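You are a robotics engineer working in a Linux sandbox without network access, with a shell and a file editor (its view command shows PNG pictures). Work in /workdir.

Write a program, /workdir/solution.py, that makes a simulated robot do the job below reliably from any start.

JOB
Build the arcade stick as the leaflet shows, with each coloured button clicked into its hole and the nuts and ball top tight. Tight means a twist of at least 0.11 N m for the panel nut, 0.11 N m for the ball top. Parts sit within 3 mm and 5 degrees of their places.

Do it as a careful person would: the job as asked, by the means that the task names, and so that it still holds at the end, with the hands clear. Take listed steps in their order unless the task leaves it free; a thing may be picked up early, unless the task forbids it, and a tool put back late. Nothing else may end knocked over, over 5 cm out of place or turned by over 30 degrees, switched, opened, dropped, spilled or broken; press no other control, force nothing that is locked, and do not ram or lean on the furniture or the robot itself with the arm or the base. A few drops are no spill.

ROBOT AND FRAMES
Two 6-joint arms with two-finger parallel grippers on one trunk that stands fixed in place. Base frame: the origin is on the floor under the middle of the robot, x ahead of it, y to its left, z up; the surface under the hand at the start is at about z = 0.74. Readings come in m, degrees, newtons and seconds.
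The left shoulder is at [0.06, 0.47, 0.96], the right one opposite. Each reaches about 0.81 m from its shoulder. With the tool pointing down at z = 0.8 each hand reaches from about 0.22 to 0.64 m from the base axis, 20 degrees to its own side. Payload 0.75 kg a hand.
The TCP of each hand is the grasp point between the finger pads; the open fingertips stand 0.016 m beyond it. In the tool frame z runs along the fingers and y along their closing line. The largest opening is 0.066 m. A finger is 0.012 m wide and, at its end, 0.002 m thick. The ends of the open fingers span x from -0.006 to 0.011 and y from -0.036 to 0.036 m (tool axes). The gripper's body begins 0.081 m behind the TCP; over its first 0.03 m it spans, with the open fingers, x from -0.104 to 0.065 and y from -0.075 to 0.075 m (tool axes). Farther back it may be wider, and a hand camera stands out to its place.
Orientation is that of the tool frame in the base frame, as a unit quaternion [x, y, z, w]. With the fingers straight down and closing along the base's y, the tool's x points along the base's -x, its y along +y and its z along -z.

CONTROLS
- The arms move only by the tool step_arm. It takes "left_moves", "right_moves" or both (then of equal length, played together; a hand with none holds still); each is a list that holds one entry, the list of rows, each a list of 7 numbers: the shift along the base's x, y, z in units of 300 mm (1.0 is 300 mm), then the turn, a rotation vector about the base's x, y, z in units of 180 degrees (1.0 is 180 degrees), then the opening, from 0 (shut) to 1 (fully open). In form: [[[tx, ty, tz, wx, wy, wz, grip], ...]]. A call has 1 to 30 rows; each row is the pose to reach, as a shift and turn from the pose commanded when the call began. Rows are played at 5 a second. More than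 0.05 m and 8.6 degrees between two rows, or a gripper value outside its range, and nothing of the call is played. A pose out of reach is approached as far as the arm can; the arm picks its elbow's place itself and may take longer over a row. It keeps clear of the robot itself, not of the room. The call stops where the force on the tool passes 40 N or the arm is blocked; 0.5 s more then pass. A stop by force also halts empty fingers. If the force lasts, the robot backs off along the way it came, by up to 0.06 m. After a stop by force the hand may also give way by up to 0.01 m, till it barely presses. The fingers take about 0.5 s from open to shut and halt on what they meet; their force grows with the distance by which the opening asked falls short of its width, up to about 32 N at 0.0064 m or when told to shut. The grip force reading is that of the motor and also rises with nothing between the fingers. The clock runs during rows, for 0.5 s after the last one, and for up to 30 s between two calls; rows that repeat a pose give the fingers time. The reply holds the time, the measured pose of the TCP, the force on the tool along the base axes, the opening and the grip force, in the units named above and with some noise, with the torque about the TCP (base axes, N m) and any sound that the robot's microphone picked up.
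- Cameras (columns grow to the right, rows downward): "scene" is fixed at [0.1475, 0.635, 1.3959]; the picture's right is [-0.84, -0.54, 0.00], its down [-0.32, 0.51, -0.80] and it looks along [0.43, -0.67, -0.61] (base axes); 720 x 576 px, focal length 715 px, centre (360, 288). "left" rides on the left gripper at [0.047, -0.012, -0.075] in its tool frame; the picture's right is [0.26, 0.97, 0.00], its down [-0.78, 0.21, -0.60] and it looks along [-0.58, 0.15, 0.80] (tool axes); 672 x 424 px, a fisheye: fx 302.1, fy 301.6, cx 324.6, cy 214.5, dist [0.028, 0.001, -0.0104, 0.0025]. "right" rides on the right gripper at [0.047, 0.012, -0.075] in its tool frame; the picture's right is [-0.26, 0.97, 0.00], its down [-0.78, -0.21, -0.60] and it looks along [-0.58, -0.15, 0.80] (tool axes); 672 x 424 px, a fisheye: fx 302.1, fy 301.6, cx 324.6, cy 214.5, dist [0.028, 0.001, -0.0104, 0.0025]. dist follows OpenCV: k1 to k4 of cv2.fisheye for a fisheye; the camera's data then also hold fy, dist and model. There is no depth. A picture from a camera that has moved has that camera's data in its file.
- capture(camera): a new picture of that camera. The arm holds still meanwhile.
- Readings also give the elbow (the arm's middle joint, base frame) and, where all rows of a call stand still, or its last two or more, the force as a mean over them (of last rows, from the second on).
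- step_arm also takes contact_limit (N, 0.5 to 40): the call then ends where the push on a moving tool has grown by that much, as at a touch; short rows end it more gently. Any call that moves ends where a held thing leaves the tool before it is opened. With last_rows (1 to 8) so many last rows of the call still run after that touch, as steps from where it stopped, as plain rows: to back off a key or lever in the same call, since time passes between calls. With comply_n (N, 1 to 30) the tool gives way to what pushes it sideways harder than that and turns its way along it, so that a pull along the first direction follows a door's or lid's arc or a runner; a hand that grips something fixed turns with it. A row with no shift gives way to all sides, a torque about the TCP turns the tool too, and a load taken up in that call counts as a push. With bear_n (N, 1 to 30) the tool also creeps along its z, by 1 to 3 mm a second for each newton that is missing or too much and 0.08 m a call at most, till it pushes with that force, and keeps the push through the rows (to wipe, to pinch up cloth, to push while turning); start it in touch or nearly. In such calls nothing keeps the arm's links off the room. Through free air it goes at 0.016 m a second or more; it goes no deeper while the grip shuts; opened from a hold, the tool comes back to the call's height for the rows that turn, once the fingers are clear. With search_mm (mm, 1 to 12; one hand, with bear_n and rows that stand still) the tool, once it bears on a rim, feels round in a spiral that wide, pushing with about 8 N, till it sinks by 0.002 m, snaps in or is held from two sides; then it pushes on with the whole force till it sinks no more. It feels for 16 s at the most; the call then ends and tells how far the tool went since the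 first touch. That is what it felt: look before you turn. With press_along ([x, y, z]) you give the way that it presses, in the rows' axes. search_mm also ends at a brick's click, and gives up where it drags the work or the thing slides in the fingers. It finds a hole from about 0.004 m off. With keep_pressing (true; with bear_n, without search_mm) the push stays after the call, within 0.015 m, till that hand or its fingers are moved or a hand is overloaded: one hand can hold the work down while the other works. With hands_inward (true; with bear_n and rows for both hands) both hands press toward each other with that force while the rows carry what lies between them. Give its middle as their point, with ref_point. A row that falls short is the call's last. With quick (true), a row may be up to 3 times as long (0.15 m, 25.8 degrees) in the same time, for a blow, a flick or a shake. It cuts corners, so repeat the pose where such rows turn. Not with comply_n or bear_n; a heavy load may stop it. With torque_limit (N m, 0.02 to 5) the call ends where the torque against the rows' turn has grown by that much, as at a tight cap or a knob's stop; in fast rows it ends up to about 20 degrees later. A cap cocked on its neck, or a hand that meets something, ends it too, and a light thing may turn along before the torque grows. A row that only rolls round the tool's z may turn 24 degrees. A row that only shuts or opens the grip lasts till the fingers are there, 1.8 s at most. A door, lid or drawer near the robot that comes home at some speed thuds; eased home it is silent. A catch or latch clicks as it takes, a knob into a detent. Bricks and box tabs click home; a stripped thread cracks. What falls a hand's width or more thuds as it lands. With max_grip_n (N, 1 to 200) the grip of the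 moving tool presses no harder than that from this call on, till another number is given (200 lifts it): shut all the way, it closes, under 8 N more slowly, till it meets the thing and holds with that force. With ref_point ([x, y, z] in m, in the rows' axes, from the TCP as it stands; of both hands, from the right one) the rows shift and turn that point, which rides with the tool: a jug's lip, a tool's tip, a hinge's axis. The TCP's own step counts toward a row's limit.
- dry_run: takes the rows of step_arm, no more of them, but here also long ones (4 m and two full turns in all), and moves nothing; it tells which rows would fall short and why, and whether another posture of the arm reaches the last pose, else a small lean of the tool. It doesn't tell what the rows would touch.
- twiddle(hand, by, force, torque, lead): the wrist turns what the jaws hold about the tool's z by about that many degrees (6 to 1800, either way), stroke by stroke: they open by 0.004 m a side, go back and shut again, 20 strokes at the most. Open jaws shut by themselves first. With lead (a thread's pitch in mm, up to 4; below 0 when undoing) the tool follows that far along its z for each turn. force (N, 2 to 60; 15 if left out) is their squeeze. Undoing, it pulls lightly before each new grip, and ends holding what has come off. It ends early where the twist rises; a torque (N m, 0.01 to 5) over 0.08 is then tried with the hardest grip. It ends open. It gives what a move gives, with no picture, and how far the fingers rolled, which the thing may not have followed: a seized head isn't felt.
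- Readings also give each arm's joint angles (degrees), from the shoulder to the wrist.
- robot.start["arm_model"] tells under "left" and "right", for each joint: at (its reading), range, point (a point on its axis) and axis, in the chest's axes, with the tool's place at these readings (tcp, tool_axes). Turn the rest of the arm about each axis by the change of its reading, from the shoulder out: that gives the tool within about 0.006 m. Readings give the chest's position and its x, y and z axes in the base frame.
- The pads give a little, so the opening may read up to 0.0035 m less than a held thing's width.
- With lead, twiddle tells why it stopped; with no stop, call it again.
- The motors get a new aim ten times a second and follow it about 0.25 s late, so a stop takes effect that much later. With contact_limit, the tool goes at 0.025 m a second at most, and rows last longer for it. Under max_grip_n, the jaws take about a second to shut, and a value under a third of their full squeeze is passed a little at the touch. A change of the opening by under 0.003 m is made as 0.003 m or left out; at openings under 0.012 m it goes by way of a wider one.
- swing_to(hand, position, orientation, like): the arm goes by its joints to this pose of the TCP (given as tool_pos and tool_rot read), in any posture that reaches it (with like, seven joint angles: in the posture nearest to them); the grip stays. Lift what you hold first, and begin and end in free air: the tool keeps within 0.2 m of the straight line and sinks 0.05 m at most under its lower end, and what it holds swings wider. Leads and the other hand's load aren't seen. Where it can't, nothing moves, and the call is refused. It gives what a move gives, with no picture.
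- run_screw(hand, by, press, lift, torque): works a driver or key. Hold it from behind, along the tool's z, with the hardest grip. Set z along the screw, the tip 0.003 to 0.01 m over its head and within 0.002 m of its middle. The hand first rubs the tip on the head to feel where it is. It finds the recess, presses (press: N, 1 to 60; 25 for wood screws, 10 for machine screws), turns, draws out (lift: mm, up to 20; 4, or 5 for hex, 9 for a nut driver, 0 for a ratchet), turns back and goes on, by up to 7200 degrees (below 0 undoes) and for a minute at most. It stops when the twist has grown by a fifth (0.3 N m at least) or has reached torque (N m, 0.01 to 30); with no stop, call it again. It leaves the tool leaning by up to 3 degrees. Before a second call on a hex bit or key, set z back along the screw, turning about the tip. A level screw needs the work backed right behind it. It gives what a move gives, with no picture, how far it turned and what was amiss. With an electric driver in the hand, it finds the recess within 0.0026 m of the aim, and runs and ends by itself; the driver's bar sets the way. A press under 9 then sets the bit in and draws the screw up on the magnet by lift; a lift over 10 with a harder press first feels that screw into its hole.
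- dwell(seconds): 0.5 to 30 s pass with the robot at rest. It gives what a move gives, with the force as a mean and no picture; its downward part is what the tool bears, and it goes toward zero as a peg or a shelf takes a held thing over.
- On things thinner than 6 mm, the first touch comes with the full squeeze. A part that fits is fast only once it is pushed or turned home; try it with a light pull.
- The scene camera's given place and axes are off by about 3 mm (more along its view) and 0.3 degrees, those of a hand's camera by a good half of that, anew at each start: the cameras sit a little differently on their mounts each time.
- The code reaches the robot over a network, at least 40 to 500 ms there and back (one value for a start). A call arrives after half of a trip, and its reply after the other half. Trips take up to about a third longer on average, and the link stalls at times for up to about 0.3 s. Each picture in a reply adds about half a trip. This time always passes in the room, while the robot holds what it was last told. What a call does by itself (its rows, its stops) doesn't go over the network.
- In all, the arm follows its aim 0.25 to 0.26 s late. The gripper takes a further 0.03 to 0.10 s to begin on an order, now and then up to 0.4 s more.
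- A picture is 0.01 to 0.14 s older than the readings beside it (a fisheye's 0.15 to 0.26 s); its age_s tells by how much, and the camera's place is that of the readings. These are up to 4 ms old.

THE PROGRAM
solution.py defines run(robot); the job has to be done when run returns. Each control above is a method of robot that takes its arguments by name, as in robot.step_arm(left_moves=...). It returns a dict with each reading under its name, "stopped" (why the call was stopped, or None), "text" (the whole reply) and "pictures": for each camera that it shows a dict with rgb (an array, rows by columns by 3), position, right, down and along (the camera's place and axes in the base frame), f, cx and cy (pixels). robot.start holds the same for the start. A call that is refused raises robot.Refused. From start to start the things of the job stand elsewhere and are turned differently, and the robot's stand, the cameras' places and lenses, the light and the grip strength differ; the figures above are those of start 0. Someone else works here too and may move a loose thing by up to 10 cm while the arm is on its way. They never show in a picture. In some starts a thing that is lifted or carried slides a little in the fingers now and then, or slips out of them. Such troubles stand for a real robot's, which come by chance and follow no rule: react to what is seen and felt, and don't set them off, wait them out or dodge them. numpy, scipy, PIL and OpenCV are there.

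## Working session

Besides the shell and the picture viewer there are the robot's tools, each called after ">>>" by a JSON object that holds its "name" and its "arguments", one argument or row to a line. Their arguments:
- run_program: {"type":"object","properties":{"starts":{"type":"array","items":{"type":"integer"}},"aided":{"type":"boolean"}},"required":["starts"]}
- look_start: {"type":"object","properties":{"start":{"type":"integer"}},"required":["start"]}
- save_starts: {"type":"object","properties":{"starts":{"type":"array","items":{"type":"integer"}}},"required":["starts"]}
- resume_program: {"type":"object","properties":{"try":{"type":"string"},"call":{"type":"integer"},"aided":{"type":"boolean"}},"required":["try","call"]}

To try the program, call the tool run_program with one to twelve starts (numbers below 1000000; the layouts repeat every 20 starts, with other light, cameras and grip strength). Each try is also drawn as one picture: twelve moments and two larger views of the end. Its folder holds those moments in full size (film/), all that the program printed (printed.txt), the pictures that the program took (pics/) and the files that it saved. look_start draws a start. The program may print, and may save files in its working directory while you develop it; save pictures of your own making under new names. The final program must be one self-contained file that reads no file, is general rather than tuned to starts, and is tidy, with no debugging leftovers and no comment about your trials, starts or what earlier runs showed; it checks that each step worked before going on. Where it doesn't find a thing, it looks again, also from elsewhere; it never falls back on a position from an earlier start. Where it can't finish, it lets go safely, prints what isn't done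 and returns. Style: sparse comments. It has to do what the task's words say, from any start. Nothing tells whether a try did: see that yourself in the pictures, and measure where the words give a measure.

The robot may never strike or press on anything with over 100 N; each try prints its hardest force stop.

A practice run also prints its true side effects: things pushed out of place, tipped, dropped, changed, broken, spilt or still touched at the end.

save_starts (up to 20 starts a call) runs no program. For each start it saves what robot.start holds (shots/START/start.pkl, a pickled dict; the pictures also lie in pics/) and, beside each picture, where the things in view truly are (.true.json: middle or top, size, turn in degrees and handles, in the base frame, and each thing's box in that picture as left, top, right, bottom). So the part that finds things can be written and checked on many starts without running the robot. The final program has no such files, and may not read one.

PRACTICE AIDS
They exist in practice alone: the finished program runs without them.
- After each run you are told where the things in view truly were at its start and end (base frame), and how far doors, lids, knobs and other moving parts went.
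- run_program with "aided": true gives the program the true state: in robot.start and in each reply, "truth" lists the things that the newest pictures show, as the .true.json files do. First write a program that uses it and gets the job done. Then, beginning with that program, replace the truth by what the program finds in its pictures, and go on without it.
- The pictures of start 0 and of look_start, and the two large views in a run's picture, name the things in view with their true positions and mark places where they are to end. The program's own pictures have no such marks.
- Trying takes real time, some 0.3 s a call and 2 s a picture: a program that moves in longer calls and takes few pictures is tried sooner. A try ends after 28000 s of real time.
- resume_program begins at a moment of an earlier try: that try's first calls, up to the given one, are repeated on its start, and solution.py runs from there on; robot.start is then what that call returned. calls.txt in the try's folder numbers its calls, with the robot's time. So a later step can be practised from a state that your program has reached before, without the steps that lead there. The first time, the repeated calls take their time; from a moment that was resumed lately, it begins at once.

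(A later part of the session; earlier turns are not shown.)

```bash
cd /workdir/dev; cat src/e_find.py src/f_cell.py
```

```text
TINTS = {'button': ('red', 'yellow', 'blue', 'white'), 'ball': ('red',), 'nut': ('white', 'black'), 'sleeve': ('black',)}
TILTS = {'button': range(0, 181, 18), 'nut': range(0, 181, 18), 'sleeve': (0, 30, 60, 75, 90), 'washer': (0, 14, 28, 42), 'ball': (0,),
         'joystick': (0, 15, 32, 70, 95, 120), 'board': (0, 15), 'panel': (0, 8)}


def grid(*axes):
    return np.stack(np.meshgrid(*axes, indexing='ij'), -1).reshape(-1, len(axes))


def scene_view(picture):
    return View(picture, frame(picture['position'], np.transpose([picture['right'], picture['down'], picture['along']])))


def locate(view, things, centres):
    """The pose on the table, near one of the centres, that lays the things on the scene's picture; None if they do not show."""
    offsets = grid(*[np.arange(-0.08, 0.08, 0.005)] * 2, [0])
    found = []
    for centre, yaw in itertools.product(centres, np.arange(-30, 31, 3) * DEG):
        pose = frame(centre, rot(EZ * yaw))
        score = scan([view], [t.put(pose @ t.pose) for t in things], offsets, 3, 150)[0]
        found.append((score.max(), shifted(pose, offsets[score.argmax()])))
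    pose = max(found, key=lambda f: f[0])[1]
    fit = align([view], [t.put(pose @ t.pose) for t in things], spread((5, 5, 3), (0.3, 0.3, 2)), pivot=pose[:3, 3] + MAT * EZ)
    if not fit or fit.share < 0.25:
        return None
    pose = moved(pose, fit.d, fit.pivot)
    return frame(apply(pose, MAT * EZ) * (1, 1, 0), rot(EZ * heading(pose[:3, 0])))


def ground(P, things):
    """The height of the highest level block under each point."""
    z = np.full(len(P), TABLE)
    for thing in things:
        Q = apply(inv(thing.pose), P)[:, :2]
        drums = [((x - r, y - r), (x + r, y + r, top)) for x, y, r, _, top in thing.shape.drums]
        for low, high in thing.shape.boxes + drums if thing.axis[2] > 0.99 else ():
            z = np.maximum(z, ((Q > low[:2]) & (Q < high[:2])).all(1) * (high[2] + thing.at[2]))
    return z


def resting(thing, things):
    """The thing, raised or lowered till it rests on the others."""
    P = apply(thing.pose, thing.shape.skin)
    return thing.put(shifted(thing.pose, (ground(P, things) - P[:, 2]).max() * EZ))


def blobs(views, known, P):
    """The places on the grid P where the views agree on a clump of edges that the known things do not explain."""
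    shape, P = P.shape[:2], P.reshape(-1, 3).copy()
    P[:, 2] = ground(P, [t for t in known if t.kind in ('case', 'bench', 'panel')]) + 0.012
    total, count = np.zeros((2, len(P)))
    for view in views:
        size, way = view.edge_field()
        for u, v in np.round(view.project(seen_edges(view, [t for t in known if len(t.shape.P) or t.shape.balls])[0])).astype(int):
            size[max(v - 3, 0):v + 4, max(u - 3, 0):u + 4] = 0
        plain, c, s = (cv2.GaussianBlur(size * k, (0, 0), 9) for k in (1, np.cos(way), np.sin(way)))
        uv = view.project(P)
        seen = view.shows(uv) & (norm(P - view.eye, axis=1) < view.focal[0] / 700)
        total += seen * np.log(view.sample(plain - np.hypot(c, s), uv.reshape(*shape, 2)).ravel() + 0.01)
        count += seen
    value = ndimage.gaussian_filter((np.exp(total / np.maximum(count, 1)) * (count > 1)).reshape(shape), 1.5)
    peaks = np.nonzero(((value == ndimage.maximum_filter(value, 5)) & (value > 0.04)).ravel())[0]
    return P[peaks[np.argsort(-value.ravel()[peaks])]]


def best_views(views, place, size, known, count=4):
    """The views that show the place best, from different sides."""
    P = place + size * grid((-0.4, 0, 0.4), (-0.4, 0, 0.4), (0, 0.4))
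    worth = []
    for view in views:
        seen = view.shows(view.project(P))
        for thing in known:
            seen &= ~thing.hides(P, view.eye, -2 * MM) | (thing.distance(P) < 0)
        worth.append(seen.mean() ** 2 / max(norm(place - view.eye) * 300 / view.focal[0], 0.15) ** 1.5)
    worth, chosen = np.array(worth), []
    while len(chosen) < count and worth.max(initial=0) > 1.0:
        chosen.append(views[worth.argmax()])
        worth *= [1 - np.exp(-(angle(v.eye - place, chosen[-1].eye - place) / (20 * DEG)) ** 2) * (0.7 + 0.3 * (v is chosen[-1])) for v in views]
    return chosen


def turns(kind, tilts):
    """Orientations of a part, spread evenly over these tilts in degrees."""
    spins = {'joystick': range(0, 180, 15), 'board': range(0, 360, 12), 'panel': range(0, 360, 4)}.get(kind, (0,))
    return [rot(level(way) * tilt * DEG) @ rot(EZ * spin * DEG) for tilt in tilts for spin in spins
            for way in np.linspace(0, 2 * np.pi, max(1, round(20 * np.sin(tilt * DEG))), endpoint=False)]


def tint(P, views, known):
    """The name of the colour that the pictures show at these points."""
    pixels = []
    for view in views:
        uv = view.project(P)
        seen = view.shows(uv)
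        for thing in known:
            seen &= ~thing.hides(P, view.eye, MM)
        white = np.percentile(view.rgb[::8, ::8][view.free[::8, ::8]], 80, axis=0)
        pixels.append(view.sample(view.rgb, uv[None])[0][seen] / white)
    r, g, b = np.vstack(pixels).T
    shares = {'red': r > 1.6 * np.maximum(g, b) + 0.05, 'yellow': (g > 1.5 * b + 0.05) & (r > 0.8 * g) & (r < 1.6 * g), 'blue': b > 1.5 * r + 0.08}
    shares = {name: mask.sum() / (len(r) + 1) for name, mask in shares.items()}
    name = max(shares, key=shares.get)
    return name if shares[name] > 0.35 else 'black' if (r + g + b < 0.9).sum() > 0.6 * len(r) else 'white'


def polish(part, views, known, cov):
    """A copy of the part, fitted to the pictures and with its colour; None if it cannot be what they show."""
    near = [t for t in known if t.kind != 'room' and t.distance(part.middle[None])[0] < part.size + 0.05]
    for reaches in ((5, 4, 3), (3, 2, 2)) if part.size < 0.05 else ((9, 7, 5), (5, 4, 3), (3, 2, 2)):
        sets = [seen_edges(view, [part], near) for view in views]
        shown = [(view, edges) for view, edges in zip(views, sets) if len(edges[0]) > 5]
        if not shown:
            return None
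        fit = Fit(*zip(*shown), part.middle, cov, np.zeros(6), reaches, slack=1.5)
        part = part.put(moved(part.pose, fit.d, fit.pivot))
    part.merit, part.share = fit.matched - 0.35 * fit.count, fit.matched / (fit.count + 10)
    if part.kind in TINTS:
        part.colour = tint(part.middle + 0.7 * (apply(part.pose, part.shape.skin) - part.middle), views, near)
    return part if part.colour in TINTS.get(part.kind, [None]) else None


def hunt(kind, place, views, known, tilts):
    """The part of this kind that fits the pictures best near the place, or None."""
    part = Thing(kind, SHAPES[kind], frame())
    small = part.size < 0.05
    step, reach = (3 * MM, 5) if small else (6 * MM, round(0.4 * part.size / (6 * MM)))
    side = step * np.arange(-reach, reach + 1)
    offsets = grid(side, side, (-0.01, -0.005, 0, 0.005) if small else (-0.007, 0.002))
    floor = [t for t in known if t.kind in ('case', 'bench', 'panel') or (kind, t.kind) == ('washer', 'sleeve')]
    found = []
    for R in turns(kind, tilts):
        guess = resting(part.put(frame(place - R @ part.middle, R)), floor)
        score, weight = scan(views, [guess], offsets, 2 if small else 4, 40 if small else 60)
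        found.append((score.max() / np.sqrt(weight + 1), guess.put(shifted(guess.pose, offsets[score.argmax()]))))
    found = sorted(found, key=lambda f: -f[0])[:8]
    fits = [polish(guess, views, known, spread(0.7 * step / MM, (6, 6, 5) if max(tilts) else (3, 3, 5))) for _, guess in found]
    return max(filter(None, fits), key=lambda p: p.merit, default=None)


def recognise(kinds, place, views, known, tumbled):
    """The part, of one of these kinds, that explains best what the views show at the place; None if none does."""
    views = kinds and best_views(views, place, Thing(None, SHAPES[kinds[0]], frame()).size, known)
    if len(views) < 2:
        return None
    colour = tint(place + grid(*[(-0.005, 0, 0.005)] * 3), views, [])
    if colour in ('red', 'yellow') or colour == 'blue' and place[2] < RIM:
        kinds = [kind for kind in kinds if colour in TINTS.get(kind, [colour])]
    fits = [hunt(kind, place, views, known, TILTS[kind] if tumbled else (0,)) for kind in kinds]
    note('blob', place, colour, fits)
    return max(filter(None, fits), key=lambda p: p.merit, default=None)


def overlap(a, b):
    return min(a.distance(apply(b.pose, b.shape.skin)).min(), b.distance(apply(a.pose, a.shape.skin)).min(), a.distance(b.middle[None])[0]) < -3 * MM


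SMALL = ('button', 'nut', 'sleeve', 'washer', 'ball')
LANDMARKS = ('panel', 'nut', 'button', 'sleeve')
NEEDED = collections.Counter(['joystick', 'board', 'panel', 'sleeve', 'washer', 'ball'] + ['nut'] * 4 + [f'{c} button' for c in COLOURS])
NESTS = {'board': (-150, 90, 760), 'panel': (-35, 238, 763.5), 'washer': (-167, -165, 760)}
# Where the hands look for parts: the hand's side, a place in the kit, and the hand's lean and twist.
STATIONS = [(-1, -60, 230, 15, 0), (-1, -220, 90, 10, 0), (-1, -220, -10, 10, 0), (-1, -170, -80, 35, 0),
            (1, -200, 40, 30, 0), (1, -220, -30, 0, 0), (1, -150, -120, 25, -45), (1, -190, -170, 0, 0), (1, -80, -120, 0, 0),
            (1, -80, -250, 0, 0), (1, -140, -230, 30, 50), (1, -190, -320, 0, 0), (1, -140, -370, 25, -30), (1, -80, -380, 0, 0),
            (1, -40, -350, 25, 30), (1, 50, -370, 0, 0), (1, 40, -230, 0, 0), (1, 10, -280, 30, -40)]
OUTSKIRTS = [(1, x, -490, lean, 0) for x in (-190, -50, 90) for lean in (0, 25)] + [(s, x, -60 * s, 0, 0) for s in (1, -1) for x in (-30, 60)] + \
            [(-1, x, y, lean, 0) for x, y in ((-200, 200), (-170, 330), (-20, 330), (40, 200)) for lean in (0, 25)]


class Cell:
    """The two arms, and what is known of the things before them."""

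    def __init__(self, robot):
        self.robot = robot
        self.arms = self.left, self.right = Arm(robot, 'left'), Arm(robot, 'right')
        self.case, self.bench = Thing('case', case_shape(), frame()), Thing('bench', bench_shape(), frame())
        self.room, self.tray = Thing('room', room_shape(), frame()), Thing('tray', tray_shape(), frame())
        self.body = Thing('body', body_shape(), frame(robot.start['chest position']))
        self.parts, self.barred, self.scene, self.lost_at = [], [], None, None

    def place(self, x, y, z):
        """A point given in mm of the kit."""
        return apply(self.bench.pose, np.array([x, y, z]) * MM)

    def obstacles(self, but=None):
        return [self.case, self.bench, self.room, self.body] + [part for part in self.parts if part is not but]

    @staticmethod
    def home(arm):
        """Beside the bench, and out of the scene camera's way."""
        way = (10 if arm.name == 'right' else 60) * DEG
        return frame(arm.shoulder + 0.3 * level(way), tool_turn(way, 0))

    def lowest(self, arm, T):
        points = hand_points(arm.width, arm.side)[0]
        if arm.held:
            points = np.vstack([points, apply(arm.grasp, arm.held.shape.skin)])
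        return apply(T, points)[:, 2].min()

    def travel(self, arm, T, width=None):
        """Goes to T over everything on the bench, with the other arm out of the way."""
        arm.reaches(T)
        self.park([other for other in self.arms if other is not arm])
        self.fly(arm, T, width)

    def park(self, arms):
        for arm in arms:
            if norm(arm.at - self.home(arm)[:3, 3]) > 0.04:
                self.fly(arm, self.home(arm))

    def fly(self, arm, T, width=None):
        tops = [apply(p.pose, p.shape.skin)[:, 2].max() for p in self.parts if p is not arm.held]
        clear, start = max([0.84] + tops) + 0.022, arm.pose
        for extra in (0, 0.02, 0.05, 0.08):
            up, over = (arm.within_reach(shifted(P, max(0, clear + extra - self.lowest(arm, P)) * EZ)) for P in (start, T))
            arc = arm.arc(over, up)
            poses = [moved(*arm.error(q)) for q in arc]
            if min(self.lowest(arm, P) for P in poses) > clear - 0.004 and clearance(arm, poses, OPEN, [self.room, self.body]) > 0:
                break
        arm.follow(arm.line(up, 0.12), rest=False)
        if arm.adrift or norm(arm.at - up[:3, 3]) > 0.015:
            arm.take_over(arm.aim)
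        arm.follow(arc + arm.line(T, 0.1, over), width)

    def marks(self, at):
        """The things by which a camera near this place finds its pose. A case that has been pushed counts alone."""
        near = self.left.creep and norm((at - self.case.at)[:2]) < 0.15
        return [self.case] + [p for p in self.parts if p.fitted and p.kind in LANDMARKS] + [self.bench] * (not near)

    def look(self, arm, free=True, pushed=False):
        """Takes a picture and finds from the kit in it where the hand truly is; the arm learns from it if it hangs free.

        Just after the hand has pushed on the case, a big miss is taken as a slide of the case."""
        view, marks = arm.view(), self.marks(arm.at)
        cov = 2 * arm.doubt() + spread(1.5, 0.35) + pushed * spread((3, 3, 0), (0, 0, 1))
        fit = align([view], marks, cov, [self.body] + [p for p in self.parts if p not in marks], arm.at, 6)
        view.sure = bool(fit and fit.share > 0.47 and fit.matched > 35)
        view.maps.clear()
        note('look', arm, view, fit)
        if view.sure and not free:
            view.pose = inv(moved(np.eye(4), fit.d, fit.pivot)) @ view.pose
        elif view.sure and pushed and norm(fit.d[:2]) > 1.2 * MM:
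            self.shift_stick(fit.d, fit.pivot)
        elif view.sure:
            arm.learn(inv(moved(np.eye(4), fit.unbiased, fit.pivot)) @ view.tool,
                      np.linalg.inv(0.4 * fit.info + np.linalg.inv(spread(30, 10))))
            arm.read(arm.reply)
            view.tool, view.pose = arm.pose, arm.pose @ arm.mount
        return view

    def glance(self, arm, target, distance, lean, roll, twist):
        """A view of the target in a list, which is empty if the hand cannot look there."""
        T = viewpoint(arm, target, distance, lean, roll, twist, self.obstacles())
        if T is not None:
            with contextlib.suppress(Trouble):
                self.travel(arm, T, OPEN)
                return [self.look(arm)]
        return []

    def inspect(self, target, distance):
        """Views of the target from several sides."""
        arm = min(self.arms, key=lambda a: norm(a.shoulder - target) - 0.05 * (norm(a.at - target) < 0.2))
        return sum((self.glance(arm, target, distance, *angles) for angles in ((30, 0, -45), (0, 180, 0), (30, 0, 45))), [])

    def shift_stick(self, d, pivot):
        """Notes that the case has slid, with all that is in it or on it."""
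        aboard = [p for p in self.parts if (np.abs(apply(inv(self.case.pose), p.at)[:2]) < (0.078, 0.118)).all()]
        for thing in {self.case, *aboard} - {arm.held for arm in self.arms}:
            thing.pose = moved(thing.pose, d * PLANAR, pivot)
        for arm in self.arms:
            arm.creep += 1
        note('slid', mmdeg(d * PLANAR), mmdeg(gap(self.case.pose, self.bench.pose)))

    def spot_case(self, view):
        """The case's pose in the scene's picture, sought first where it was; None if it does not show clearly."""
        stick = [t.put(inv(self.case.pose) @ t.pose) for t in [self.case] + [p for p in self.parts if p.fitted]]
        pose, loose = self.case.pose, [p for p in self.parts if not p.fitted]
        for k in range(4):
            if k == 2:
                pose = locate(view, stick, self.case.at + grid((-0.06, 0.06), (-0.06, 0.06), [0]))
            fit = pose is not None and align([view], [t.put(pose @ t.pose) for t in stick], spread((5, 5, 0.2), (0.05, 0.05, 2.5)),
                                             loose, apply(pose, RIM * EZ))
            note('scene', view, fit)
            if fit:
                pose = moved(pose, fit.d * PLANAR, fit.pivot)
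                if fit.share > 0.45:
                    return pose
        return None

    def overview(self):
        """The scene camera's view, in a list. The first one finds the camera by the kit; later ones find the case if it was pushed."""
        self.park(self.arms)
        view = scene_view(self.robot.capture(camera='scene')['pictures']['scene'])
        if self.scene is None:
            fit = align([view], [self.case, self.bench], spread(5, 0.3), self.parts, self.place(0, 0, 770))
            if not fit or fit.share < 0.3:
                return []
            self.scene = inv(moved(np.eye(4), fit.d, fit.pivot)) @ view.pose
        view.pose = self.scene
        pose = self.spot_case(view)
        if pose is not None and norm(gap(pose, self.case.pose) * (1, 1, 0, 0, 0, 0.12)) > 1.5 * MM:
            for arm in self.arms:
                arm.unlearn()
            self.shift_stick(gap(pose, self.case.pose), self.case.at)
        return [view]

    def prepare(self):
        """Finds the kit, and teaches each arm where its camera sits and how far off its readings are."""
        kit, centres = [self.case, self.bench], grid((0.42, 0.58), (-0.16, 0, 0.16), [0])
        pose = locate(scene_view(self.robot.start['pictures']['scene']), kit, centres)
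        for arm in self.arms:
            arm.bend()
            arm.take_over(self.home(arm))
        if pose is None:
            pose = locate(scene_view(self.robot.capture(camera='scene')['pictures']['scene']), kit, centres)
        if pose is None:
            raise Trouble('the case is not in sight')
        self.case.pose = self.bench.pose = self.room.pose = self.tray.pose = pose
        for arm in self.arms:
            self.travel(arm, viewpoint(arm, self.place(-90, -160 * arm.side, 750), 0.24, 10, 0, 0, self.obstacles()))
            shots = []
            for width in (0.025, 0.06):
                arm.jaws(width)
                shots.append((arm.picture(), arm.width))
            arm.find_mount(shots)
            for y, *angles in ((-50, 0.24, 10, 0, 0), (-30, 0.19, 30, 150, 0), (-110, 0.2, 0, -70, 0), (0, 0.2, 35, 0, 0), (-90, 0.19, 0, 60, 0)):
                self.glance(arm, self.place(0, y * arm.side, 790), *angles)

    def refit(self, part, views, cov, least=0.3):
        """Corrects the part's pose from the pictures; False if it is not seen there."""
        fit = align(views, [part], cov, self.obstacles(part), part.middle)
        note('refit', part, views, fit)
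        if not fit or fit.share < least:
            return False
        part.pose = moved(part.pose, fit.d, fit.pivot)
        return True

    def forget(self, part):
        self.parts.remove(part)
        self.lost_at = part.middle

    def lacks(self, name):
        return sum(part.name == name for part in self.parts) < NEEDED[name]

    def missing(self, kinds=SHAPES):
        return [kind for kind in kinds if any(name.endswith(kind) and self.lacks(name) for name in NEEDED)]

    def accept(self, part, least, checked=False):
        if not part or not self.lacks(part.name) or any(norm(part.middle - place) < 0.01 for place in self.barred):
            return False
        plain = part.kind == 'ball' or part.kind in ('sleeve', 'nut') and part.tilt > 45 * DEG
        covered = part.kind != 'washer' and any(p.hides(part.middle[None], part.middle + EZ, 0) for p in self.parts)
        if part.share < least + 0.07 * plain or covered or any(overlap(part, p) for p in self.parts):
            return False
        if part.tilt < 5 * DEG:
            part.pose = moved(part.pose, np.r_[0, 0, 0, np.cross(part.axis, EZ)], part.middle)
        part.fitted, part.checked = False, checked
        self.parts.append(part)
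        note('found', part)
        return True

    def clumps(self, views, tried=()):
        """Places where something unknown shows, the clearest first."""
        xs, ys = np.arange(-300, 170, 3), np.arange(-560, 420, 3)
        area = apply(self.bench.pose, grid(xs, ys, [0]) * MM).reshape(len(xs), len(ys), 3)
        for place in blobs(views, self.obstacles() + [self.tray], area):
            if min(t.distance(place[None])[0] for t in self.obstacles()) > 0 and all(norm(place - p) > 8 * MM for p in tried):
                yield place

    def identify(self, views):
        """Adds the missing parts that stand plainly in the views, then takes a close look at what else shows."""
        for part in [p for p in self.parts if not p.fitted]:
            shown = best_views(views, part.middle, part.size, self.obstacles(part))
            again = polish(part, shown, self.obstacles(part), spread(2, 2))
            if len(shown) > 2 and (not again or again.share < 0.3):
                self.forget(part)
                note('gone', part)
        for kind in self.missing(NESTS):
            part = Thing(kind, SHAPES[kind], frame(self.place(*NESTS[kind]), self.bench.pose[:3, :3]))
            self.accept(polish(part, best_views(views, part.middle, part.size, self.obstacles()), self.obstacles(), spread(2, 1)), 0.4)
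        doubtful = self.gather(views)
        for group in (('panel',), ('board',), ('joystick',), SMALL):
            places, tried = itertools.islice(self.clumps(views), 10 * bool(self.missing(group))), []
            guesses = [recognise(self.missing(group), place, views, self.obstacles(), group is SMALL) for place in places]
            for guess in sorted(filter(None, guesses + doubtful * (group is SMALL)), key=lambda p: -p.share):
                new = all(t.distance(guess.middle[None])[0] > 0 for t in self.obstacles() + tried)
                if new and len(tried) < 6 and self.missing(group) and (self.lacks(guess.name) or guess.tilt > 20 * DEG):
                    tried.append(guess)
                    views = views + self.inspect(guess.middle, 0.17 if group is SMALL else 0.21)
                    if self.accept(recognise(self.missing(group), guess.middle, views, self.obstacles(), True), 0.42, True):
                        self.gather(views)

    def gather(self, views):
        """Adds the small parts that stand upright, each of which makes its neighbours show better; returns the near misses."""
        tried, doubtful = [], []
        for _ in range(3):
            for place in itertools.islice(self.clumps(views, tried), 20 * bool(self.missing(SMALL))):
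                tried.append(place)
                guess = recognise(self.missing(SMALL), place, views, self.obstacles(), False)
                if guess and not self.accept(guess, 0.53) and guess.share > 0.35:
                    doubtful.append(guess)
        return doubtful

    def search(self, name=None, near=None):
        """Looks for the named part, first around a place, or for all parts; then farther and farther afield."""
        nearest = STATIONS + OUTSKIRTS
        if near is not None:
            nearest = sorted(nearest, key=lambda s: norm(self.place(*s[1:3], 760) - near))[:6]
        views = []
        for stations in [sorted(nearest)] * (near is not None) + [STATIONS, OUTSKIRTS]:
            for side, x, y, lean, twist in stations:
                views += self.glance(self.arms[side > 0], self.place(x, y, 760), 0.24, lean, 0, twist)
            self.identify(views + self.overview())
            if not (self.lacks(name) if name else self.missing()):
                return
```

```bash
cd /workdir/dev; cat src/b_arm.py src/d_plan.py
```

```text
FINGER = np.array([(16, -1.5, 8.3, 0, 2.1), (-15, -13, 15.5, 3, 15.5), (-30, -18.5, 22.5, 4.6, 21),
                   (-42, -25.5, 32.5, 5, 24), (-58, -23.5, 29.5, 5, 25), (-78, -20.5, 25.5, 5, 25)]) * MM
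MOUNT = frame((0.047, 0.012, -0.075), rot(EZ * 14.85 * DEG) @ rot(EY * -36.63 * DEG) @ rot(EZ * 90 * DEG))
LIMITS = np.array([(-100, 150), (-90, 67.5), (24, 160), (-160, 160), (12, 121), (-171, 171)]) * DEG
OPEN = 0.066


def finger_corners(width, side):
    return np.array([[(x, side * (y + width / 2), z) for x in (x0, x1) for y in (y0, y1)] for z, x0, x1, y0, y1 in FINGER])


def finger_shape(width):
    shape, w = Shape(), width / MM / 2
    for s in (1, -1):
        shape.line((5.25, s * w, 16), (-0.15, s * w, 16), 2.0)
        shape.line((8.65, s * (w + 2.9), 14.1), (14.55, s * (w + 15.5), -15))
        shape.line((-2.05, s * (w + 0.15), 14.2), (-18.05, s * (w + 4.6), -30))
    return shape


def tool_turn(way, lean, roll=0.0):
    """Tool axes for fingers that lean from straight down toward the heading; with no roll the camera is under them."""
    return rot(EZ * way) @ rot(EY * (np.pi - lean)) @ rot(EZ * roll)


class Arm:
    """One arm: its kinematics, what pictures have taught about its errors, and moves that allow for its friction."""

    PRIOR = np.r_[np.array([1.0, 1.0, 1.0, 2.5, 2.5, 2.5]) * DEG, 7 * MM, 7 * MM, 4 * MM, [0.4 * DEG] * 2, [1 * MM] * 3, [0.2 * DEG] * 3]
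    LOCAL = spread(0.6, 0.15)
    # What one push on the case may add to the variance of its place, and so to that of every pose found from it.
    CREEP = spread((0.7, 0.7, 0), (0, 0, 0.15))
    # A moving joint trails its aim by the sag, and by the band against its way.
    SAG = np.array([0, -1.3, -0.35, 0, -0.15, 0]) * DEG
    BAND = np.array([0.17, 0.92, 0.36, 0.1, 0.12, 0.13]) * DEG
    TRIM = np.repeat([7 * MM, 1.5 * DEG], 3)
    EXTRA = np.array([0.05, 0.6, 0.15, 0.2, 0.2, 0.2]) * DEG

    def __init__(self, robot, name):
        self.robot, self.name = robot, name
        self.side = 1 if name == 'right' else -1
        self.signs = np.array([self.side, 1, 1, self.side, 1, self.side])
        model = robot.start['arm_model'][name]
        shoulder, elbow, wrist = (np.array(model['point'][k]) for k in (1, 3, 5))
        self.shoulder = shoulder + np.round(robot.start['chest position'], 3)
        self.links = norm(elbow - shoulder), norm(wrist - elbow), norm(model['tcp'] - wrist)
        out = level(self.side * model['at'][0] * DEG)
        self.crook = np.arctan2((elbow - shoulder) @ out, (elbow - shoulder)[2]) - model['at'][1] * DEG
        mirror = np.diag([1.0, self.side, 1, 1])
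        self.mount = mirror @ MOUNT @ np.diag([self.side, 1.0, 1, 1])
        self.offsets, self.seen, self.creep, self.shunned = np.zeros(6), [], 0.0, []
        self.solve()
        self.sag, self.band = self.SAG.copy(), self.BAND.copy()
        self.opening, self.held, self.grip, self.grasp, self.heard = OPEN, None, None, None, ''
        self.trim, self.trims, self.trimmed_at = np.zeros(6), 0, np.zeros(6)
        self.read(robot.start)
        self.aim, self.adrift = self.forward(self.q)[0], False

    def forward(self, q):
        """Tool pose and Jacobian."""
        yaw = rot(EZ * q[0])
        fore = yaw @ rot(EY * (q[1] + q[2]))
        elbow = self.shoulder + self.links[0] * yaw @ (np.sin(q[1] + self.crook), 0, np.cos(q[1] + self.crook))
        wrist = elbow + self.links[1] * fore[:, 2]
        hand = fore @ rot(EZ * q[3]) @ rot(EY * q[4])
        tcp = wrist + self.links[2] * hand[:, 2]
        axes = np.array([EZ, yaw[:, 1], yaw[:, 1], fore[:, 2], hand[:, 1], hand[:, 2]])
        places = np.array([self.shoulder, self.shoulder, elbow, wrist, wrist, wrist])
        return frame(tcp, hand @ rot(EZ * q[5])), np.vstack([np.cross(axes, tcp - places).T, axes.T])

    def inverse(self, T):
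        a, b, c = self.links
        w = T[:3, 3] - c * T[:3, 2] - self.shoulder
        d = min(norm(w), a + b - 1e-5)
        upper = angle(w, EZ) - np.arccos(np.clip((a * a + d * d - b * b) / (2 * a * d), -1, 1))
        fore = upper + np.pi - np.arccos(np.clip((a * a + b * b - d * d) / (2 * a * b), -1, 1))
        R = (rot(EZ * heading(w)) @ rot(EY * fore)).T @ T[:3, :3]
        return np.array([heading(w), upper - self.crook, fore - upper + self.crook, np.arctan2(R[1, 2], R[0, 2]),
                         np.arccos(np.clip(R[2, 2], -1, 1)), np.arctan2(R[2, 1], -R[2, 0])])

    def room(self, T):
        """How far the joints stay from their limits."""
        q = self.inverse(shifted(T, -self.theta[6:9])) - self.offsets
        return np.minimum(q - LIMITS[:, 0], LIMITS[:, 1] - q).min()

    def reaches(self, T):
        if self.room(T) < -3 * DEG:
            raise Trouble(f'the {self.name} hand does not reach that far')

    def basis(self, q):
        """The modelled pose, and how each of the arm's unknown errors would move it."""
        T, J = self.forward(q + self.offsets)
        tips = [np.r_[np.cross(e, T[:3, 3] - self.shoulder), e] for e in (EX, EY)]
        return T, np.c_[J, np.eye(6)[:, :3], np.transpose(tips), np.kron(np.eye(2), T[:3, :3])]

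    def nearness(self, q):
        return np.array([np.exp(-0.5 * (norm(q - s[0]) / 0.3) ** 2) for s in self.seen])

    def solve(self):
        """Gaussian regression of the tool poses seen in pictures on the joint readings."""
        n = len(self.seen)
        self.theta, self.alpha, self.creeps = np.zeros(len(self.PRIOR)), np.zeros((n, 6)), np.array([s[3] for s in self.seen])
        for _ in range(2 if n else 0):
            poses, F = zip(*[self.basis(q) for q, *_ in self.seen])
            self.F = np.vstack(F)
            mean = np.r_[-self.offsets, self.theta[6:] * 0]
            y = np.concatenate([gap(s[1], T) for s, T in zip(self.seen, poses)]) - self.F @ mean
            K = (self.F * self.PRIOR ** 2) @ self.F.T + np.kron([self.nearness(s[0]) for s in self.seen], self.LOCAL)
            K += np.kron(np.minimum.outer(self.creeps, self.creeps), self.CREEP)
            for i, s in enumerate(self.seen):
                K[6 * i:6 * i + 6, 6 * i:6 * i + 6] += s[2] + spread(0.15, 0.03) * min(n - i, 6)
            self.gain = np.linalg.inv(K)
            self.alpha = (self.gain @ y).reshape(n, 6)
            self.theta = mean + self.PRIOR ** 2 * (self.F.T @ self.alpha.ravel())
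            self.offsets = self.offsets + self.theta[:6]
            self.theta[:6] = 0

    def learn(self, pose, cov):
        self.seen = [s for s in self.seen if norm(s[0] - self.q) > 0.03 or np.trace(s[2]) < 0.3 * np.trace(cov)]
        self.seen.append((self.q.copy(), pose, cov, self.creep))
        if len(self.seen) > 60:
            self.seen.pop(int(np.argmax([self.nearness(s[0]).sum() for s in self.seen[:-12]])))
        self.solve()
        odd = [a @ np.linalg.solve(self.gain[6 * i:6 * i + 6, 6 * i:6 * i + 6], a) for i, a in enumerate(self.alpha)]
        if len(odd) > 4 and max(odd[:-1]) > max(30, odd[-1]):
            note('odd', np.argmax(odd[:-1]), max(odd[:-1]))
            self.seen.pop(int(np.argmax(odd[:-1])))
            self.solve()

    def unlearn(self):
        """Drops what was learnt since the case was first pushed."""
        self.seen, self.creep = [s for s in self.seen if not s[3]], 0.0
        self.solve()

    def error(self, q):
        T, F = self.basis(q)
        return T, F @ self.theta + self.LOCAL @ (self.nearness(q) @ self.alpha) + self.CREEP @ (self.creeps @ self.alpha)

    def doubt(self):
        F = self.basis(self.q)[1]
        cov = (F * self.PRIOR ** 2) @ F.T + self.LOCAL + self.creep * self.CREEP
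        if self.seen:
            k = (F * self.PRIOR ** 2) @ self.F.T + np.kron(self.nearness(self.q), self.LOCAL) + np.kron(self.creeps, self.CREEP)
            cov = cov - k @ self.gain @ k.T
        return cov + spread(0.4, 0.1)

    @property
    def pose(self):
        return moved(*self.error(self.q))

    @property
    def at(self):
        return self.pose[:3, 3]

    @property
    def holding(self):
        return self.held and self.width > 3 * MM and 'left the tool' not in self.reply['text']

    def joints(self, T):
        """The readings at which the tool truly stands at T."""
        q = self.inverse(T) - self.offsets
        for _ in range(2):
            q = self.inverse(moved(T, -self.error(q)[1])) - self.offsets
        return q

    def read(self, reply):
        self.reply = reply
        name = self.name
        q = np.delete(reply[name + '_joint angles'], 2) * self.signs * DEG
        told = frame(reply[name + '_tool_pos'], Rotation.from_quat(reply[name + '_tool_rot']).as_matrix())
        T, J = self.forward(q)
        weight = np.linalg.inv(spread(0.05, 0.05))
        self.q = q + np.linalg.solve(J.T @ weight @ J + np.eye(6) / (0.035 * DEG) ** 2, J.T @ weight @ gap(told, T))
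        self.width = reply[name + '_gripper_width']
        self.force = np.array(reply.get(name + '_mean force', reply[name + '_wrist_force']))
        self.torque = np.array(reply[name + '_ft_torque'])
        if self.held:
            self.held.pose = self.pose @ self.grasp

    def send(self, aims, width=None, **options):
        """Plays the commanded poses, adding rows where a step is too long."""
        rows, last = [], self.aim
        self.opening = self.opening if width is None else width
        for T in aims:
            d = gap(T, last)
            n = int(max(norm(d[:3]) / 0.047, norm(d[3:]) / (8.3 * DEG))) + 1
            rows += [moved(last, d * k / n) for k in range(1, n + 1)]
            last = T
        while rows:
            part, rows = rows[:30], rows[30:]
            moves = [[*(gap(T, self.aim) / np.repeat([0.3, np.pi], 3)).tolist(), float(np.clip(self.opening / OPEN, 0, 1))] for T in part]
            try:
                reply = self.robot.step_arm(**{self.name + '_moves': [moves]}, **options)
            except self.robot.Refused as refusal:
                raise Trouble(f'the {self.name} hand may not go there: {refusal}') from None
            self.aim = part[-1]
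            self.read(reply)
            self.heard += reply.get('heard') or ''
            self.adrift |= norm(self.force) > 33
            if reply['stopped'] or 'out of reach' in reply['text']:
                self.aim, self.adrift = self.drive(self.q, 0), True
                if reply['stopped'] and 'torque_limit' in options:
                    return
                self.shunned.append(self.inverse(aims[-1]))
                raise Trouble(f"the {self.name} hand did not get through: {reply['stopped'] or 'out of reach'}")

    def drive(self, q, way):
        """The command that brings the joints to q when they come the given ways."""
        return self.forward(q + (self.sag + self.band * way) * self.burden(q))[0]

    def burden(self, q):
        """The shoulder's sag and band grow with the lever of the arm's weight."""
        lever = 0.53 * np.sin(q[1] + self.crook) + 0.32 * np.sin(q[1] + q[2]) + 0.15 * np.sin(q[1] + q[2] + q[4] * np.cos(q[3]))
        return np.array([1, (0.1 + lever) / 0.9, 1, 1, 1, 1])

    def follow(self, path, width=None, rest=True, free=True, wait=False, **options):
        """Leads the joints along a path at the edge of their friction bands; at rest they are left in the middle."""
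        aims, way = [self.aim] * 2 * wait, np.zeros(6)
        for q, last in zip(path, [self.q] + list(path)):
            way = np.clip(way + (q - last) / (0.02 * DEG), -1, 1)
            aims.append(self.drive(q, way))
        far = np.abs(path[-1] - self.q) > 1.5 * DEG
        self.send(aims + aims[-1:] * 2 + [self.drive(path[-1], 0)] * rest, width, **options)
        if free:
            miss = far * np.clip(path[-1] - self.q, -0.5 * DEG, 0.5 * DEG)
            self.sag += 0.15 * miss
            self.band = np.maximum(self.band + 0.1 * miss * way, 0.5 * self.BAND)

    def settle(self, T, within=0.4 * MM, points=((0, 0, 0),), tries=5):
        """Comes down to T again and again along one short way, trimmed by the misses, till the points on the tool are there."""
        self.reaches(T)
        q = self.joints(T)
        lead = 5 * MM * EZ + 1.5 * MM * level(q[0] + np.pi / 2)
        way = np.sign(q - self.joints(shifted(T, lead)))
        if norm(q - self.trimmed_at) > 0.08:
            self.trim, self.trims = np.zeros(6), 0
        self.trimmed_at = q
        for k in range(tries):
            aim = moved(self.drive(q, way), self.trim)
            back = self.forward(self.inverse(shifted(aim, lead)) - way * (2 * self.band * self.burden(q) + self.EXTRA))[0]
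            self.send([back, back] + [shifted(aim, lead * s) for s in (1, 0.6, 0.25, 0, 0)])
            miss, off = gap(T, self.pose), apply(T, points) - apply(self.pose, points)
            note('settle', k, mmdeg(miss), off.mean(0) * 1e3)
            if norm(miss[:3]) > 12 * MM:
                break
            self.trims += 1
            self.trim = np.clip(self.trim + miss * max(0.3, 1 / self.trims), -self.TRIM, self.TRIM)
            if norm(off[:, :2], axis=1).max() < within and abs(miss[2]) < 1.5 * MM and norm(miss[3:]) < 1 * DEG:
                return True
        return False

    def nudged(self, d, pivot=None):
        """The command that moves the tool by d from where the last one took it, its joints going on the ways they came."""
        return self.forward(self.inverse(self.aim) + self.joints(moved(self.pose, d, pivot)) - self.joints(self.pose))[0]

    def sink(self, z, give=3 * MM, step=4 * MM):
        """Lowers a settled tool to the height z, or till it lags by `give`; tells how far above z it stays."""
        lag = 0
        while self.at[2] - z > 0.5 * MM and lag < give:
            before = self.at[2]
            drop = np.clip(before - z, MM, step)
            self.send([self.nudged(np.r_[-drop * s * EZ, 0, 0, 0]) for s in (0.5, 1, 1)])
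            lag = 0.85 * lag + drop - (before - self.at[2])
            note('sink', self.at * 1e3, 'lag %.1f' % (lag * 1e3), self.force)
        return self.at[2] - z

    def line(self, T, speed, start=None):
        start = self.pose if start is None else start
        d = gap(T, start)
        n = int(max(norm(d[:3]) / speed / 0.2, norm(d[3:]) / (6 * DEG))) + 1
        ease = [k / n for k in range(1, n)] + ([1 - 0.3 / n] if n > 1 else []) + [1]
        return [self.joints(moved(start, d * s)) for s in ease]

    def move(self, T, speed=0.1, **options):
        self.follow(self.line(T, speed), **options)

    def arc(self, T, start):
        """A path by the joints; for free air."""
        start = self.joints(start)
        d = self.joints(T) - start
        n = int(max(np.abs(d * (2.5, 2.5, 1.5, 1, 1, 1)).max() / (7 * DEG), 1)) + 1
        return [start + d * (0.5 * s + 0.25 - 0.25 * np.cos(np.pi * s)) for s in np.arange(1, n + 1) / n]

    def within_reach(self, T):
        """T, drawn toward the shoulder as far as the elbow needs."""
        wrist = T[:3, 3] - self.links[2] * T[:3, 2] - self.shoulder
        return shifted(T, -unit(wrist * (1, 1, 0)) * max(0, norm(wrist) - 0.588) * 1.05)

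    def jaws(self, width, force=None, rows=2):
        self.send([self.aim] * rows, width, **({'max_grip_n': force} if force else {}))

    def bend(self):
        """Swings the forearm of a stretched arm down, so that the elbow cannot fold the wrong way."""
        for _ in range(2):
            if self.q[2] < 20 * DEG:
                self.follow([self.q + np.array([0, -1.4, 3, 0, 0, 0]) * k * DEG for k in range(1, 11)], free=False)

    def take_over(self, T):
        """An absolute move, after which the commanded pose is known exactly."""
        like = np.insert(self.inverse(T) * self.signs / DEG, 2, 0).tolist()
        self.adrift = False
        with contextlib.suppress(self.robot.Refused):
            self.read(self.robot.swing_to(hand=self.name, position=T[:3, 3].tolist(),
                                          orientation=Rotation.from_matrix(T[:3, :3]).as_quat().tolist(), like=like))
            self.aim = T

    def picture(self):
        return self.robot.capture(camera=self.name)['pictures'][self.name]

    def view(self):
        view = View(self.picture(), self.pose @ self.mount)
        view.tool, view.width = self.pose, self.width
        mask = np.zeros(view.free.shape, np.uint8)
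        for side in (1, -1):
            corners = apply(view.tool, finger_corners(self.width, side))
            for V in np.concatenate([corners[:-1], corners[1:]], 1):
                between = V[:, None, None] + (V[:, None] - V[:, None, None]) * np.linspace(0, 1, 4)[:, None]
                cv2.fillConvexPoly(mask, cv2.convexHull(np.round(view.project(between.reshape(-1, 3))).astype(np.int32)), 1)
        view.free &= cv2.dilate(mask, np.ones((7, 7), np.uint8)) == 0
        return view

    def find_mount(self, shots):
        """Fits the camera's place on the hand to the fingertips in (picture, opening) shots."""
        views = [View(picture, self.mount) for picture, _ in shots]
        sets = [finger_shape(width).edges(EZ) for _, width in shots]
        pivot, cov = self.mount[:3, 3], spread(2.0, 0.15)
        starts = guesses(views, sets, pivot, cov, 4)[0]
        fit = max((Fit(views, sets, pivot, cov, d, (6, 4, 3, 2, 2)) for d in starts), key=lambda f: f.merit)
        if fit.share > 0.4:
            self.mount = inv(moved(np.eye(4), fit.d, pivot)) @ self.mount
        note('mount', fit.share)


PAD = np.array([3, 0, 12]) * MM
# Round parts: the width between the pads, and the height on the axis at which they grip.
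PINCH = {'joystick': (9, 62), 'nut': (22, 9.5), 'button': (33, 25), 'sleeve': (13, 28), 'washer': (38, 1), 'ball': (35, 15.5)}
# The same for fingers that come from the side or from below.
WAIST = {'joystick': (9, 66), 'nut': (22, 6.5), 'button': (29, 12.5), 'sleeve': (13, 18), 'ball': (35, 15.5)}


def hand_points(width, side):
    """Points on the gripper, and the room that each should keep."""
    z = np.array([16, 13, 10, 6, 2, -3, -9, -15, -22, -30, -42, -58, -78]) * MM
    x0, x1, y0, y1 = (np.interp(-z, -FINGER[:, 0], FINGER[:, k]) for k in (1, 2, 3, 4))
    fingers = np.vstack([np.c_[x, s * (y + width / 2), z] for x in (x0, (x0 + x1) / 2, x1) for y in (y0, y1) for s in (1, -1)])
    ring = np.array([level(a) for a in np.arange(8) * np.pi / 4])
    body = np.vstack([list(itertools.product((-22, 0, 22), range(-72, 73, 12), (-80,))),
                      list(itertools.product((-22, 22), (-75, 75), (-100,))),
                      list(itertools.product((-122, -100, -75, -48), (-25, 0, 25), (-88, -130))),
                      (53, 14 * side, -83) + 14 * np.vstack([ring, 0.7 * (ring + EZ), EZ]),
                      *[35 * ring - h * EZ for h in (110, 140, 170)]]) * MM
    return np.vstack([fingers, body]), np.r_[np.zeros(len(fingers)), np.full(len(body), 4 * MM)]


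def clearance(arm, poses, width, things):
    P, room = hand_points(width, arm.side)
    P, room = np.vstack([apply(T, P) for T in poses]), np.tile(room, len(poses))
    least = 1.0
    for thing in things:
        Q = apply(inv(thing.pose), P)
        near = ((Q > thing.shape.bounds[0] - 0.012) & (Q < thing.shape.bounds[1] + 0.012)).all(1)
        if near.any():
            least = min(least, (thing.shape.distance(Q[near]) - room[near]).min())
    return least


class Grip:
    """The tool's pose in a part's frame, the part's width between the pads, and the openings before and after."""

    def __init__(self, point, R, width, cost=0.0, opening=None, scrapes=False):
        self.pose, self.width, self.cost, self.scrapes = frame(np.array(point) * MM - R @ PAD, R), width * MM, cost, scrapes
        self.open, self.loose = np.array([opening or width + 9, opening or width + 4.5]) * MM


def web_grip(a, b, way, lean, roll, depth):
    """Fingers that reach so deep into two holes of the panel. Their edges bear on the rims; slanted ones lever the panel out."""
    ahead, R = level(heading(b - a) + way), tool_turn(heading(b - a) + way, lean, roll)
    corners = np.array([(FINGER[row, side], 0, FINGER[row, 0]) - PAD for row, side in ((1, 1), (0, 1), (0, 2), (1, 2))]) @ R.T / MM
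    outline = np.linspace(corners[:-1], corners[1:], 200).reshape(-1, 3)
    height = 3 - depth - corners[:, 2].min()
    ends = outline[np.abs(outline[:, 2] + height - 1.5) < 1.5] @ ahead
    half = min(np.ptp(ends) / 2, 14)
    lever = half / 15 * np.tan(max(angle(corners[0] - corners[1], EZ), angle(corners[3] - corners[2], EZ)))
    cost = 0.2 * (norm(b - a) < 40) + 0.2 * (10 - depth) + 16 * max(lever - 0.25, 0) ** 2 if lever < 0.6 else np.inf
    point = np.r_[(a + b) / 2, height] - (ends.min() + half) * ahead
    return Grip(point, R, norm(b - a) - 2 * np.sqrt(15 ** 2 - half ** 2), cost, norm(b - a) - 5)


def rim_grip(R):
    """The fingertips' lowest corners, which scrape over the ground, on the rim of a washer that lies flat."""
    corners = (np.array([(x, 0, FINGER[0, 0]) for x in FINGER[0, 1:3]]) - PAD) @ R.T / MM
    x, y, _ = np.average(corners, 0, np.exp(-corners[:, 2] / 1.5))
    return Grip((-x, -y, 1.2 - corners[:, 2].min()), R, PINCH['washer'][0], 3, scrapes=True)


@functools.cache
def grips(kind, tumbled=False):
    """Groups of grips; those of a group differ only by a symmetry of the part."""
    leans = [*range(0, 61, 5), *range(70, 171 * tumbled, 10)]
    styles = [(lean * DEG, roll) for lean in leans for roll in (0, np.pi) if lean or not roll]
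    if kind == 'board':
        spots = [((12, -34, 9.5), 12, 90, 0), ((12, -30.5, 10), 12, 90, 0.5), ((12, -34, 10), 16, 0, 0.3),
                 ((15, -8, 8), 7.2, 90, 0.2), ((15, 8, 8), 7.2, 90, 0.2)]
        return [[Grip(at, tool_turn((way + flip) * DEG, lean, roll), width, cost)]
                for at, width, way, cost in spots for flip in (0, 180) for lean, roll in styles]
    if kind == 'panel':
        webs = [(np.array(HOLES[a]), np.array(HOLES[b])) for a, b in ((0, 5), (0, 4))]
        return [[web_grip(a, b, way, lean, roll, depth)]
                for a, b in webs for way in (np.pi / 2, -np.pi / 2) for lean, roll in styles if lean < 0.7 for depth in (10, 8, 6)]
    ways, rounds = np.arange(0, 360, 10) * DEG, []
    for lean, roll in styles:
        width, height = WAIST.get(kind, PINCH[kind]) if lean > 65 * DEG else PINCH[kind]
        rounds.append([Grip((0, 0, height), tool_turn(way, lean, roll), width) for way in ways])
        if kind == 'washer' and lean < 50 * DEG:
            rounds.append([rim_grip(tool_turn(way, lean, roll)) for way in ways])
    return [group[k::18] for group in rounds for k in range(18)] if kind == 'joystick' else rounds


def strain(arm, T):
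    """A cost for how awkward the pose is; infinite where it or the way down to it is out of reach."""
    stretch = norm(T[:3, 3] - arm.links[2] * T[:3, 2] - arm.shoulder)
    if T[2, 2] > -0.4 or stretch > 0.61:
        return np.inf
    room = min(arm.room(T), arm.room(shifted(T, 0.05 * EZ)))
    if room < 1 * DEG:
        return np.inf
    q = arm.inverse(T)
    limits = 0.6 * np.exp(-room / (8 * DEG)) + np.exp((stretch - 0.595) / 0.012) + 0.03 * q[5] ** 2 + 0.05 * q[3] ** 2
    return angle(T[:3, 2], -EZ) ** 2 + limits + sum(0.5 * np.exp(-(norm(q - s) / 0.25) ** 2) for s in arm.shunned)


def easiest(arm, poses, width, things, limit=np.inf):
    """The cost and index of the easiest pose that keeps clear of the things."""
    costs = np.array([strain(arm, T) for T in poses])
    best = limit, None
    for k in np.argsort(costs):
        if costs[k] >= best[0]:
            break
        room = clearance(arm, [shifted(poses[k], h * EZ) for h in (0, 0.012, 0.03)], width, things)
        cost = costs[k] + 1.5 * np.exp(-room / MM) if room > 0.3 * MM else np.inf
        if cost < best[0]:
            best = cost, k
    return best


def plan(arms, part, goal, things, turning=False):
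    """The arm and grip that take the part to the goal most easily, as (cost, arm, grip); None if there is none."""
    options = []
    for arm, group in itertools.product(arms, grips(part.kind, min(part.axis[2], goal[2, 2]) < 0.5)):
        ends = [[pose @ grip.pose for grip in group] for pose in (part.pose, goal)]
        bound = group[0].cost + min(strain(arm, T) for T in ends[0])
        if bound < np.inf:
            bound += ndimage.maximum_filter1d([strain(arm, T) for T in ends[1]], 1 + 4 * turning, mode='wrap').min()
        if bound < np.inf:
            options.append((bound, arm, group, ends))
    best = None
    for bound, arm, group, (picks, places) in sorted(options, key=lambda o: o[0]):
        if best and bound > best[0]:
            break
        first, k = easiest(arm, picks, group[0].open, things)
        if k is not None:
            cost = max(bound, group[0].cost + first + easiest(arm, places, group[0].loose, things)[0])
            if cost < (best[0] if best else np.inf):
                best = cost, arm, group[k]
    return best


def sweep(arms, part, things):
    """The best stroke about an upright part's axis: the arm, and its grips in clockwise order."""
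    width, height = PINCH[part.kind]
    best = 0, None, []
    for arm, lean, roll in itertools.product(arms, range(0, 56, 5), (0, np.pi)):
        runs = [[]]
        for a in range(90, -91, -5):
            grip = Grip((0, 0, height), tool_turn(heading(part.at - arm.shoulder) + a * DEG, lean * DEG, roll), width)
            T = frame(part.at) @ grip.pose
            easy = min(arm.room(T), arm.room(shifted(T, 0.03 * EZ))) > 3 * DEG and arm.joints(T)[2] > 30 * DEG
            if easy and clearance(arm, [T], grip.open, things) > MM:
                runs[-1].append(grip)
            else:
                runs.append([])
        run = max(runs, key=len)
        merit = np.sqrt(len(run)) * (1 - 0.012 * lean - 0.04 * bool(roll))
        best = max(best, (merit, arm, run), key=lambda b: b[0])
    if len(best[2]) < 3:
        raise Trouble(f'no hand can turn the {part.kind}')
    return best[1:]


def viewpoint(arm, target, distance, lean, roll, twist, things):
    """The reachable pose, nearest to the angles wished for, that shows the target beyond the fingertips; or None."""
    sight = arm.mount[:3, 3] + distance * unit(np.array([-0.26, -0.07 * arm.side, 1]))
    angles = np.array(list(itertools.product(range(0, 66, 5), range(-180, 180, 15), range(-60, 61, 15))))
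    wish = (wrap(angles - (lean, roll * arm.side, twist * arm.side), 360) / (12, 60, 40)) ** 2
    for lean, roll, twist in angles[np.argsort(wish.sum(1))] * DEG:
        R = tool_turn(heading(target - arm.shoulder) + twist, lean, roll)
        T = frame(target - R @ sight, R)
        if arm.room(T) > 4 * DEG and arm.room(shifted(T, 0.02 * EZ)) > DEG and clearance(arm, [T], OPEN, things) > 0.01:
            return T
    return None
```

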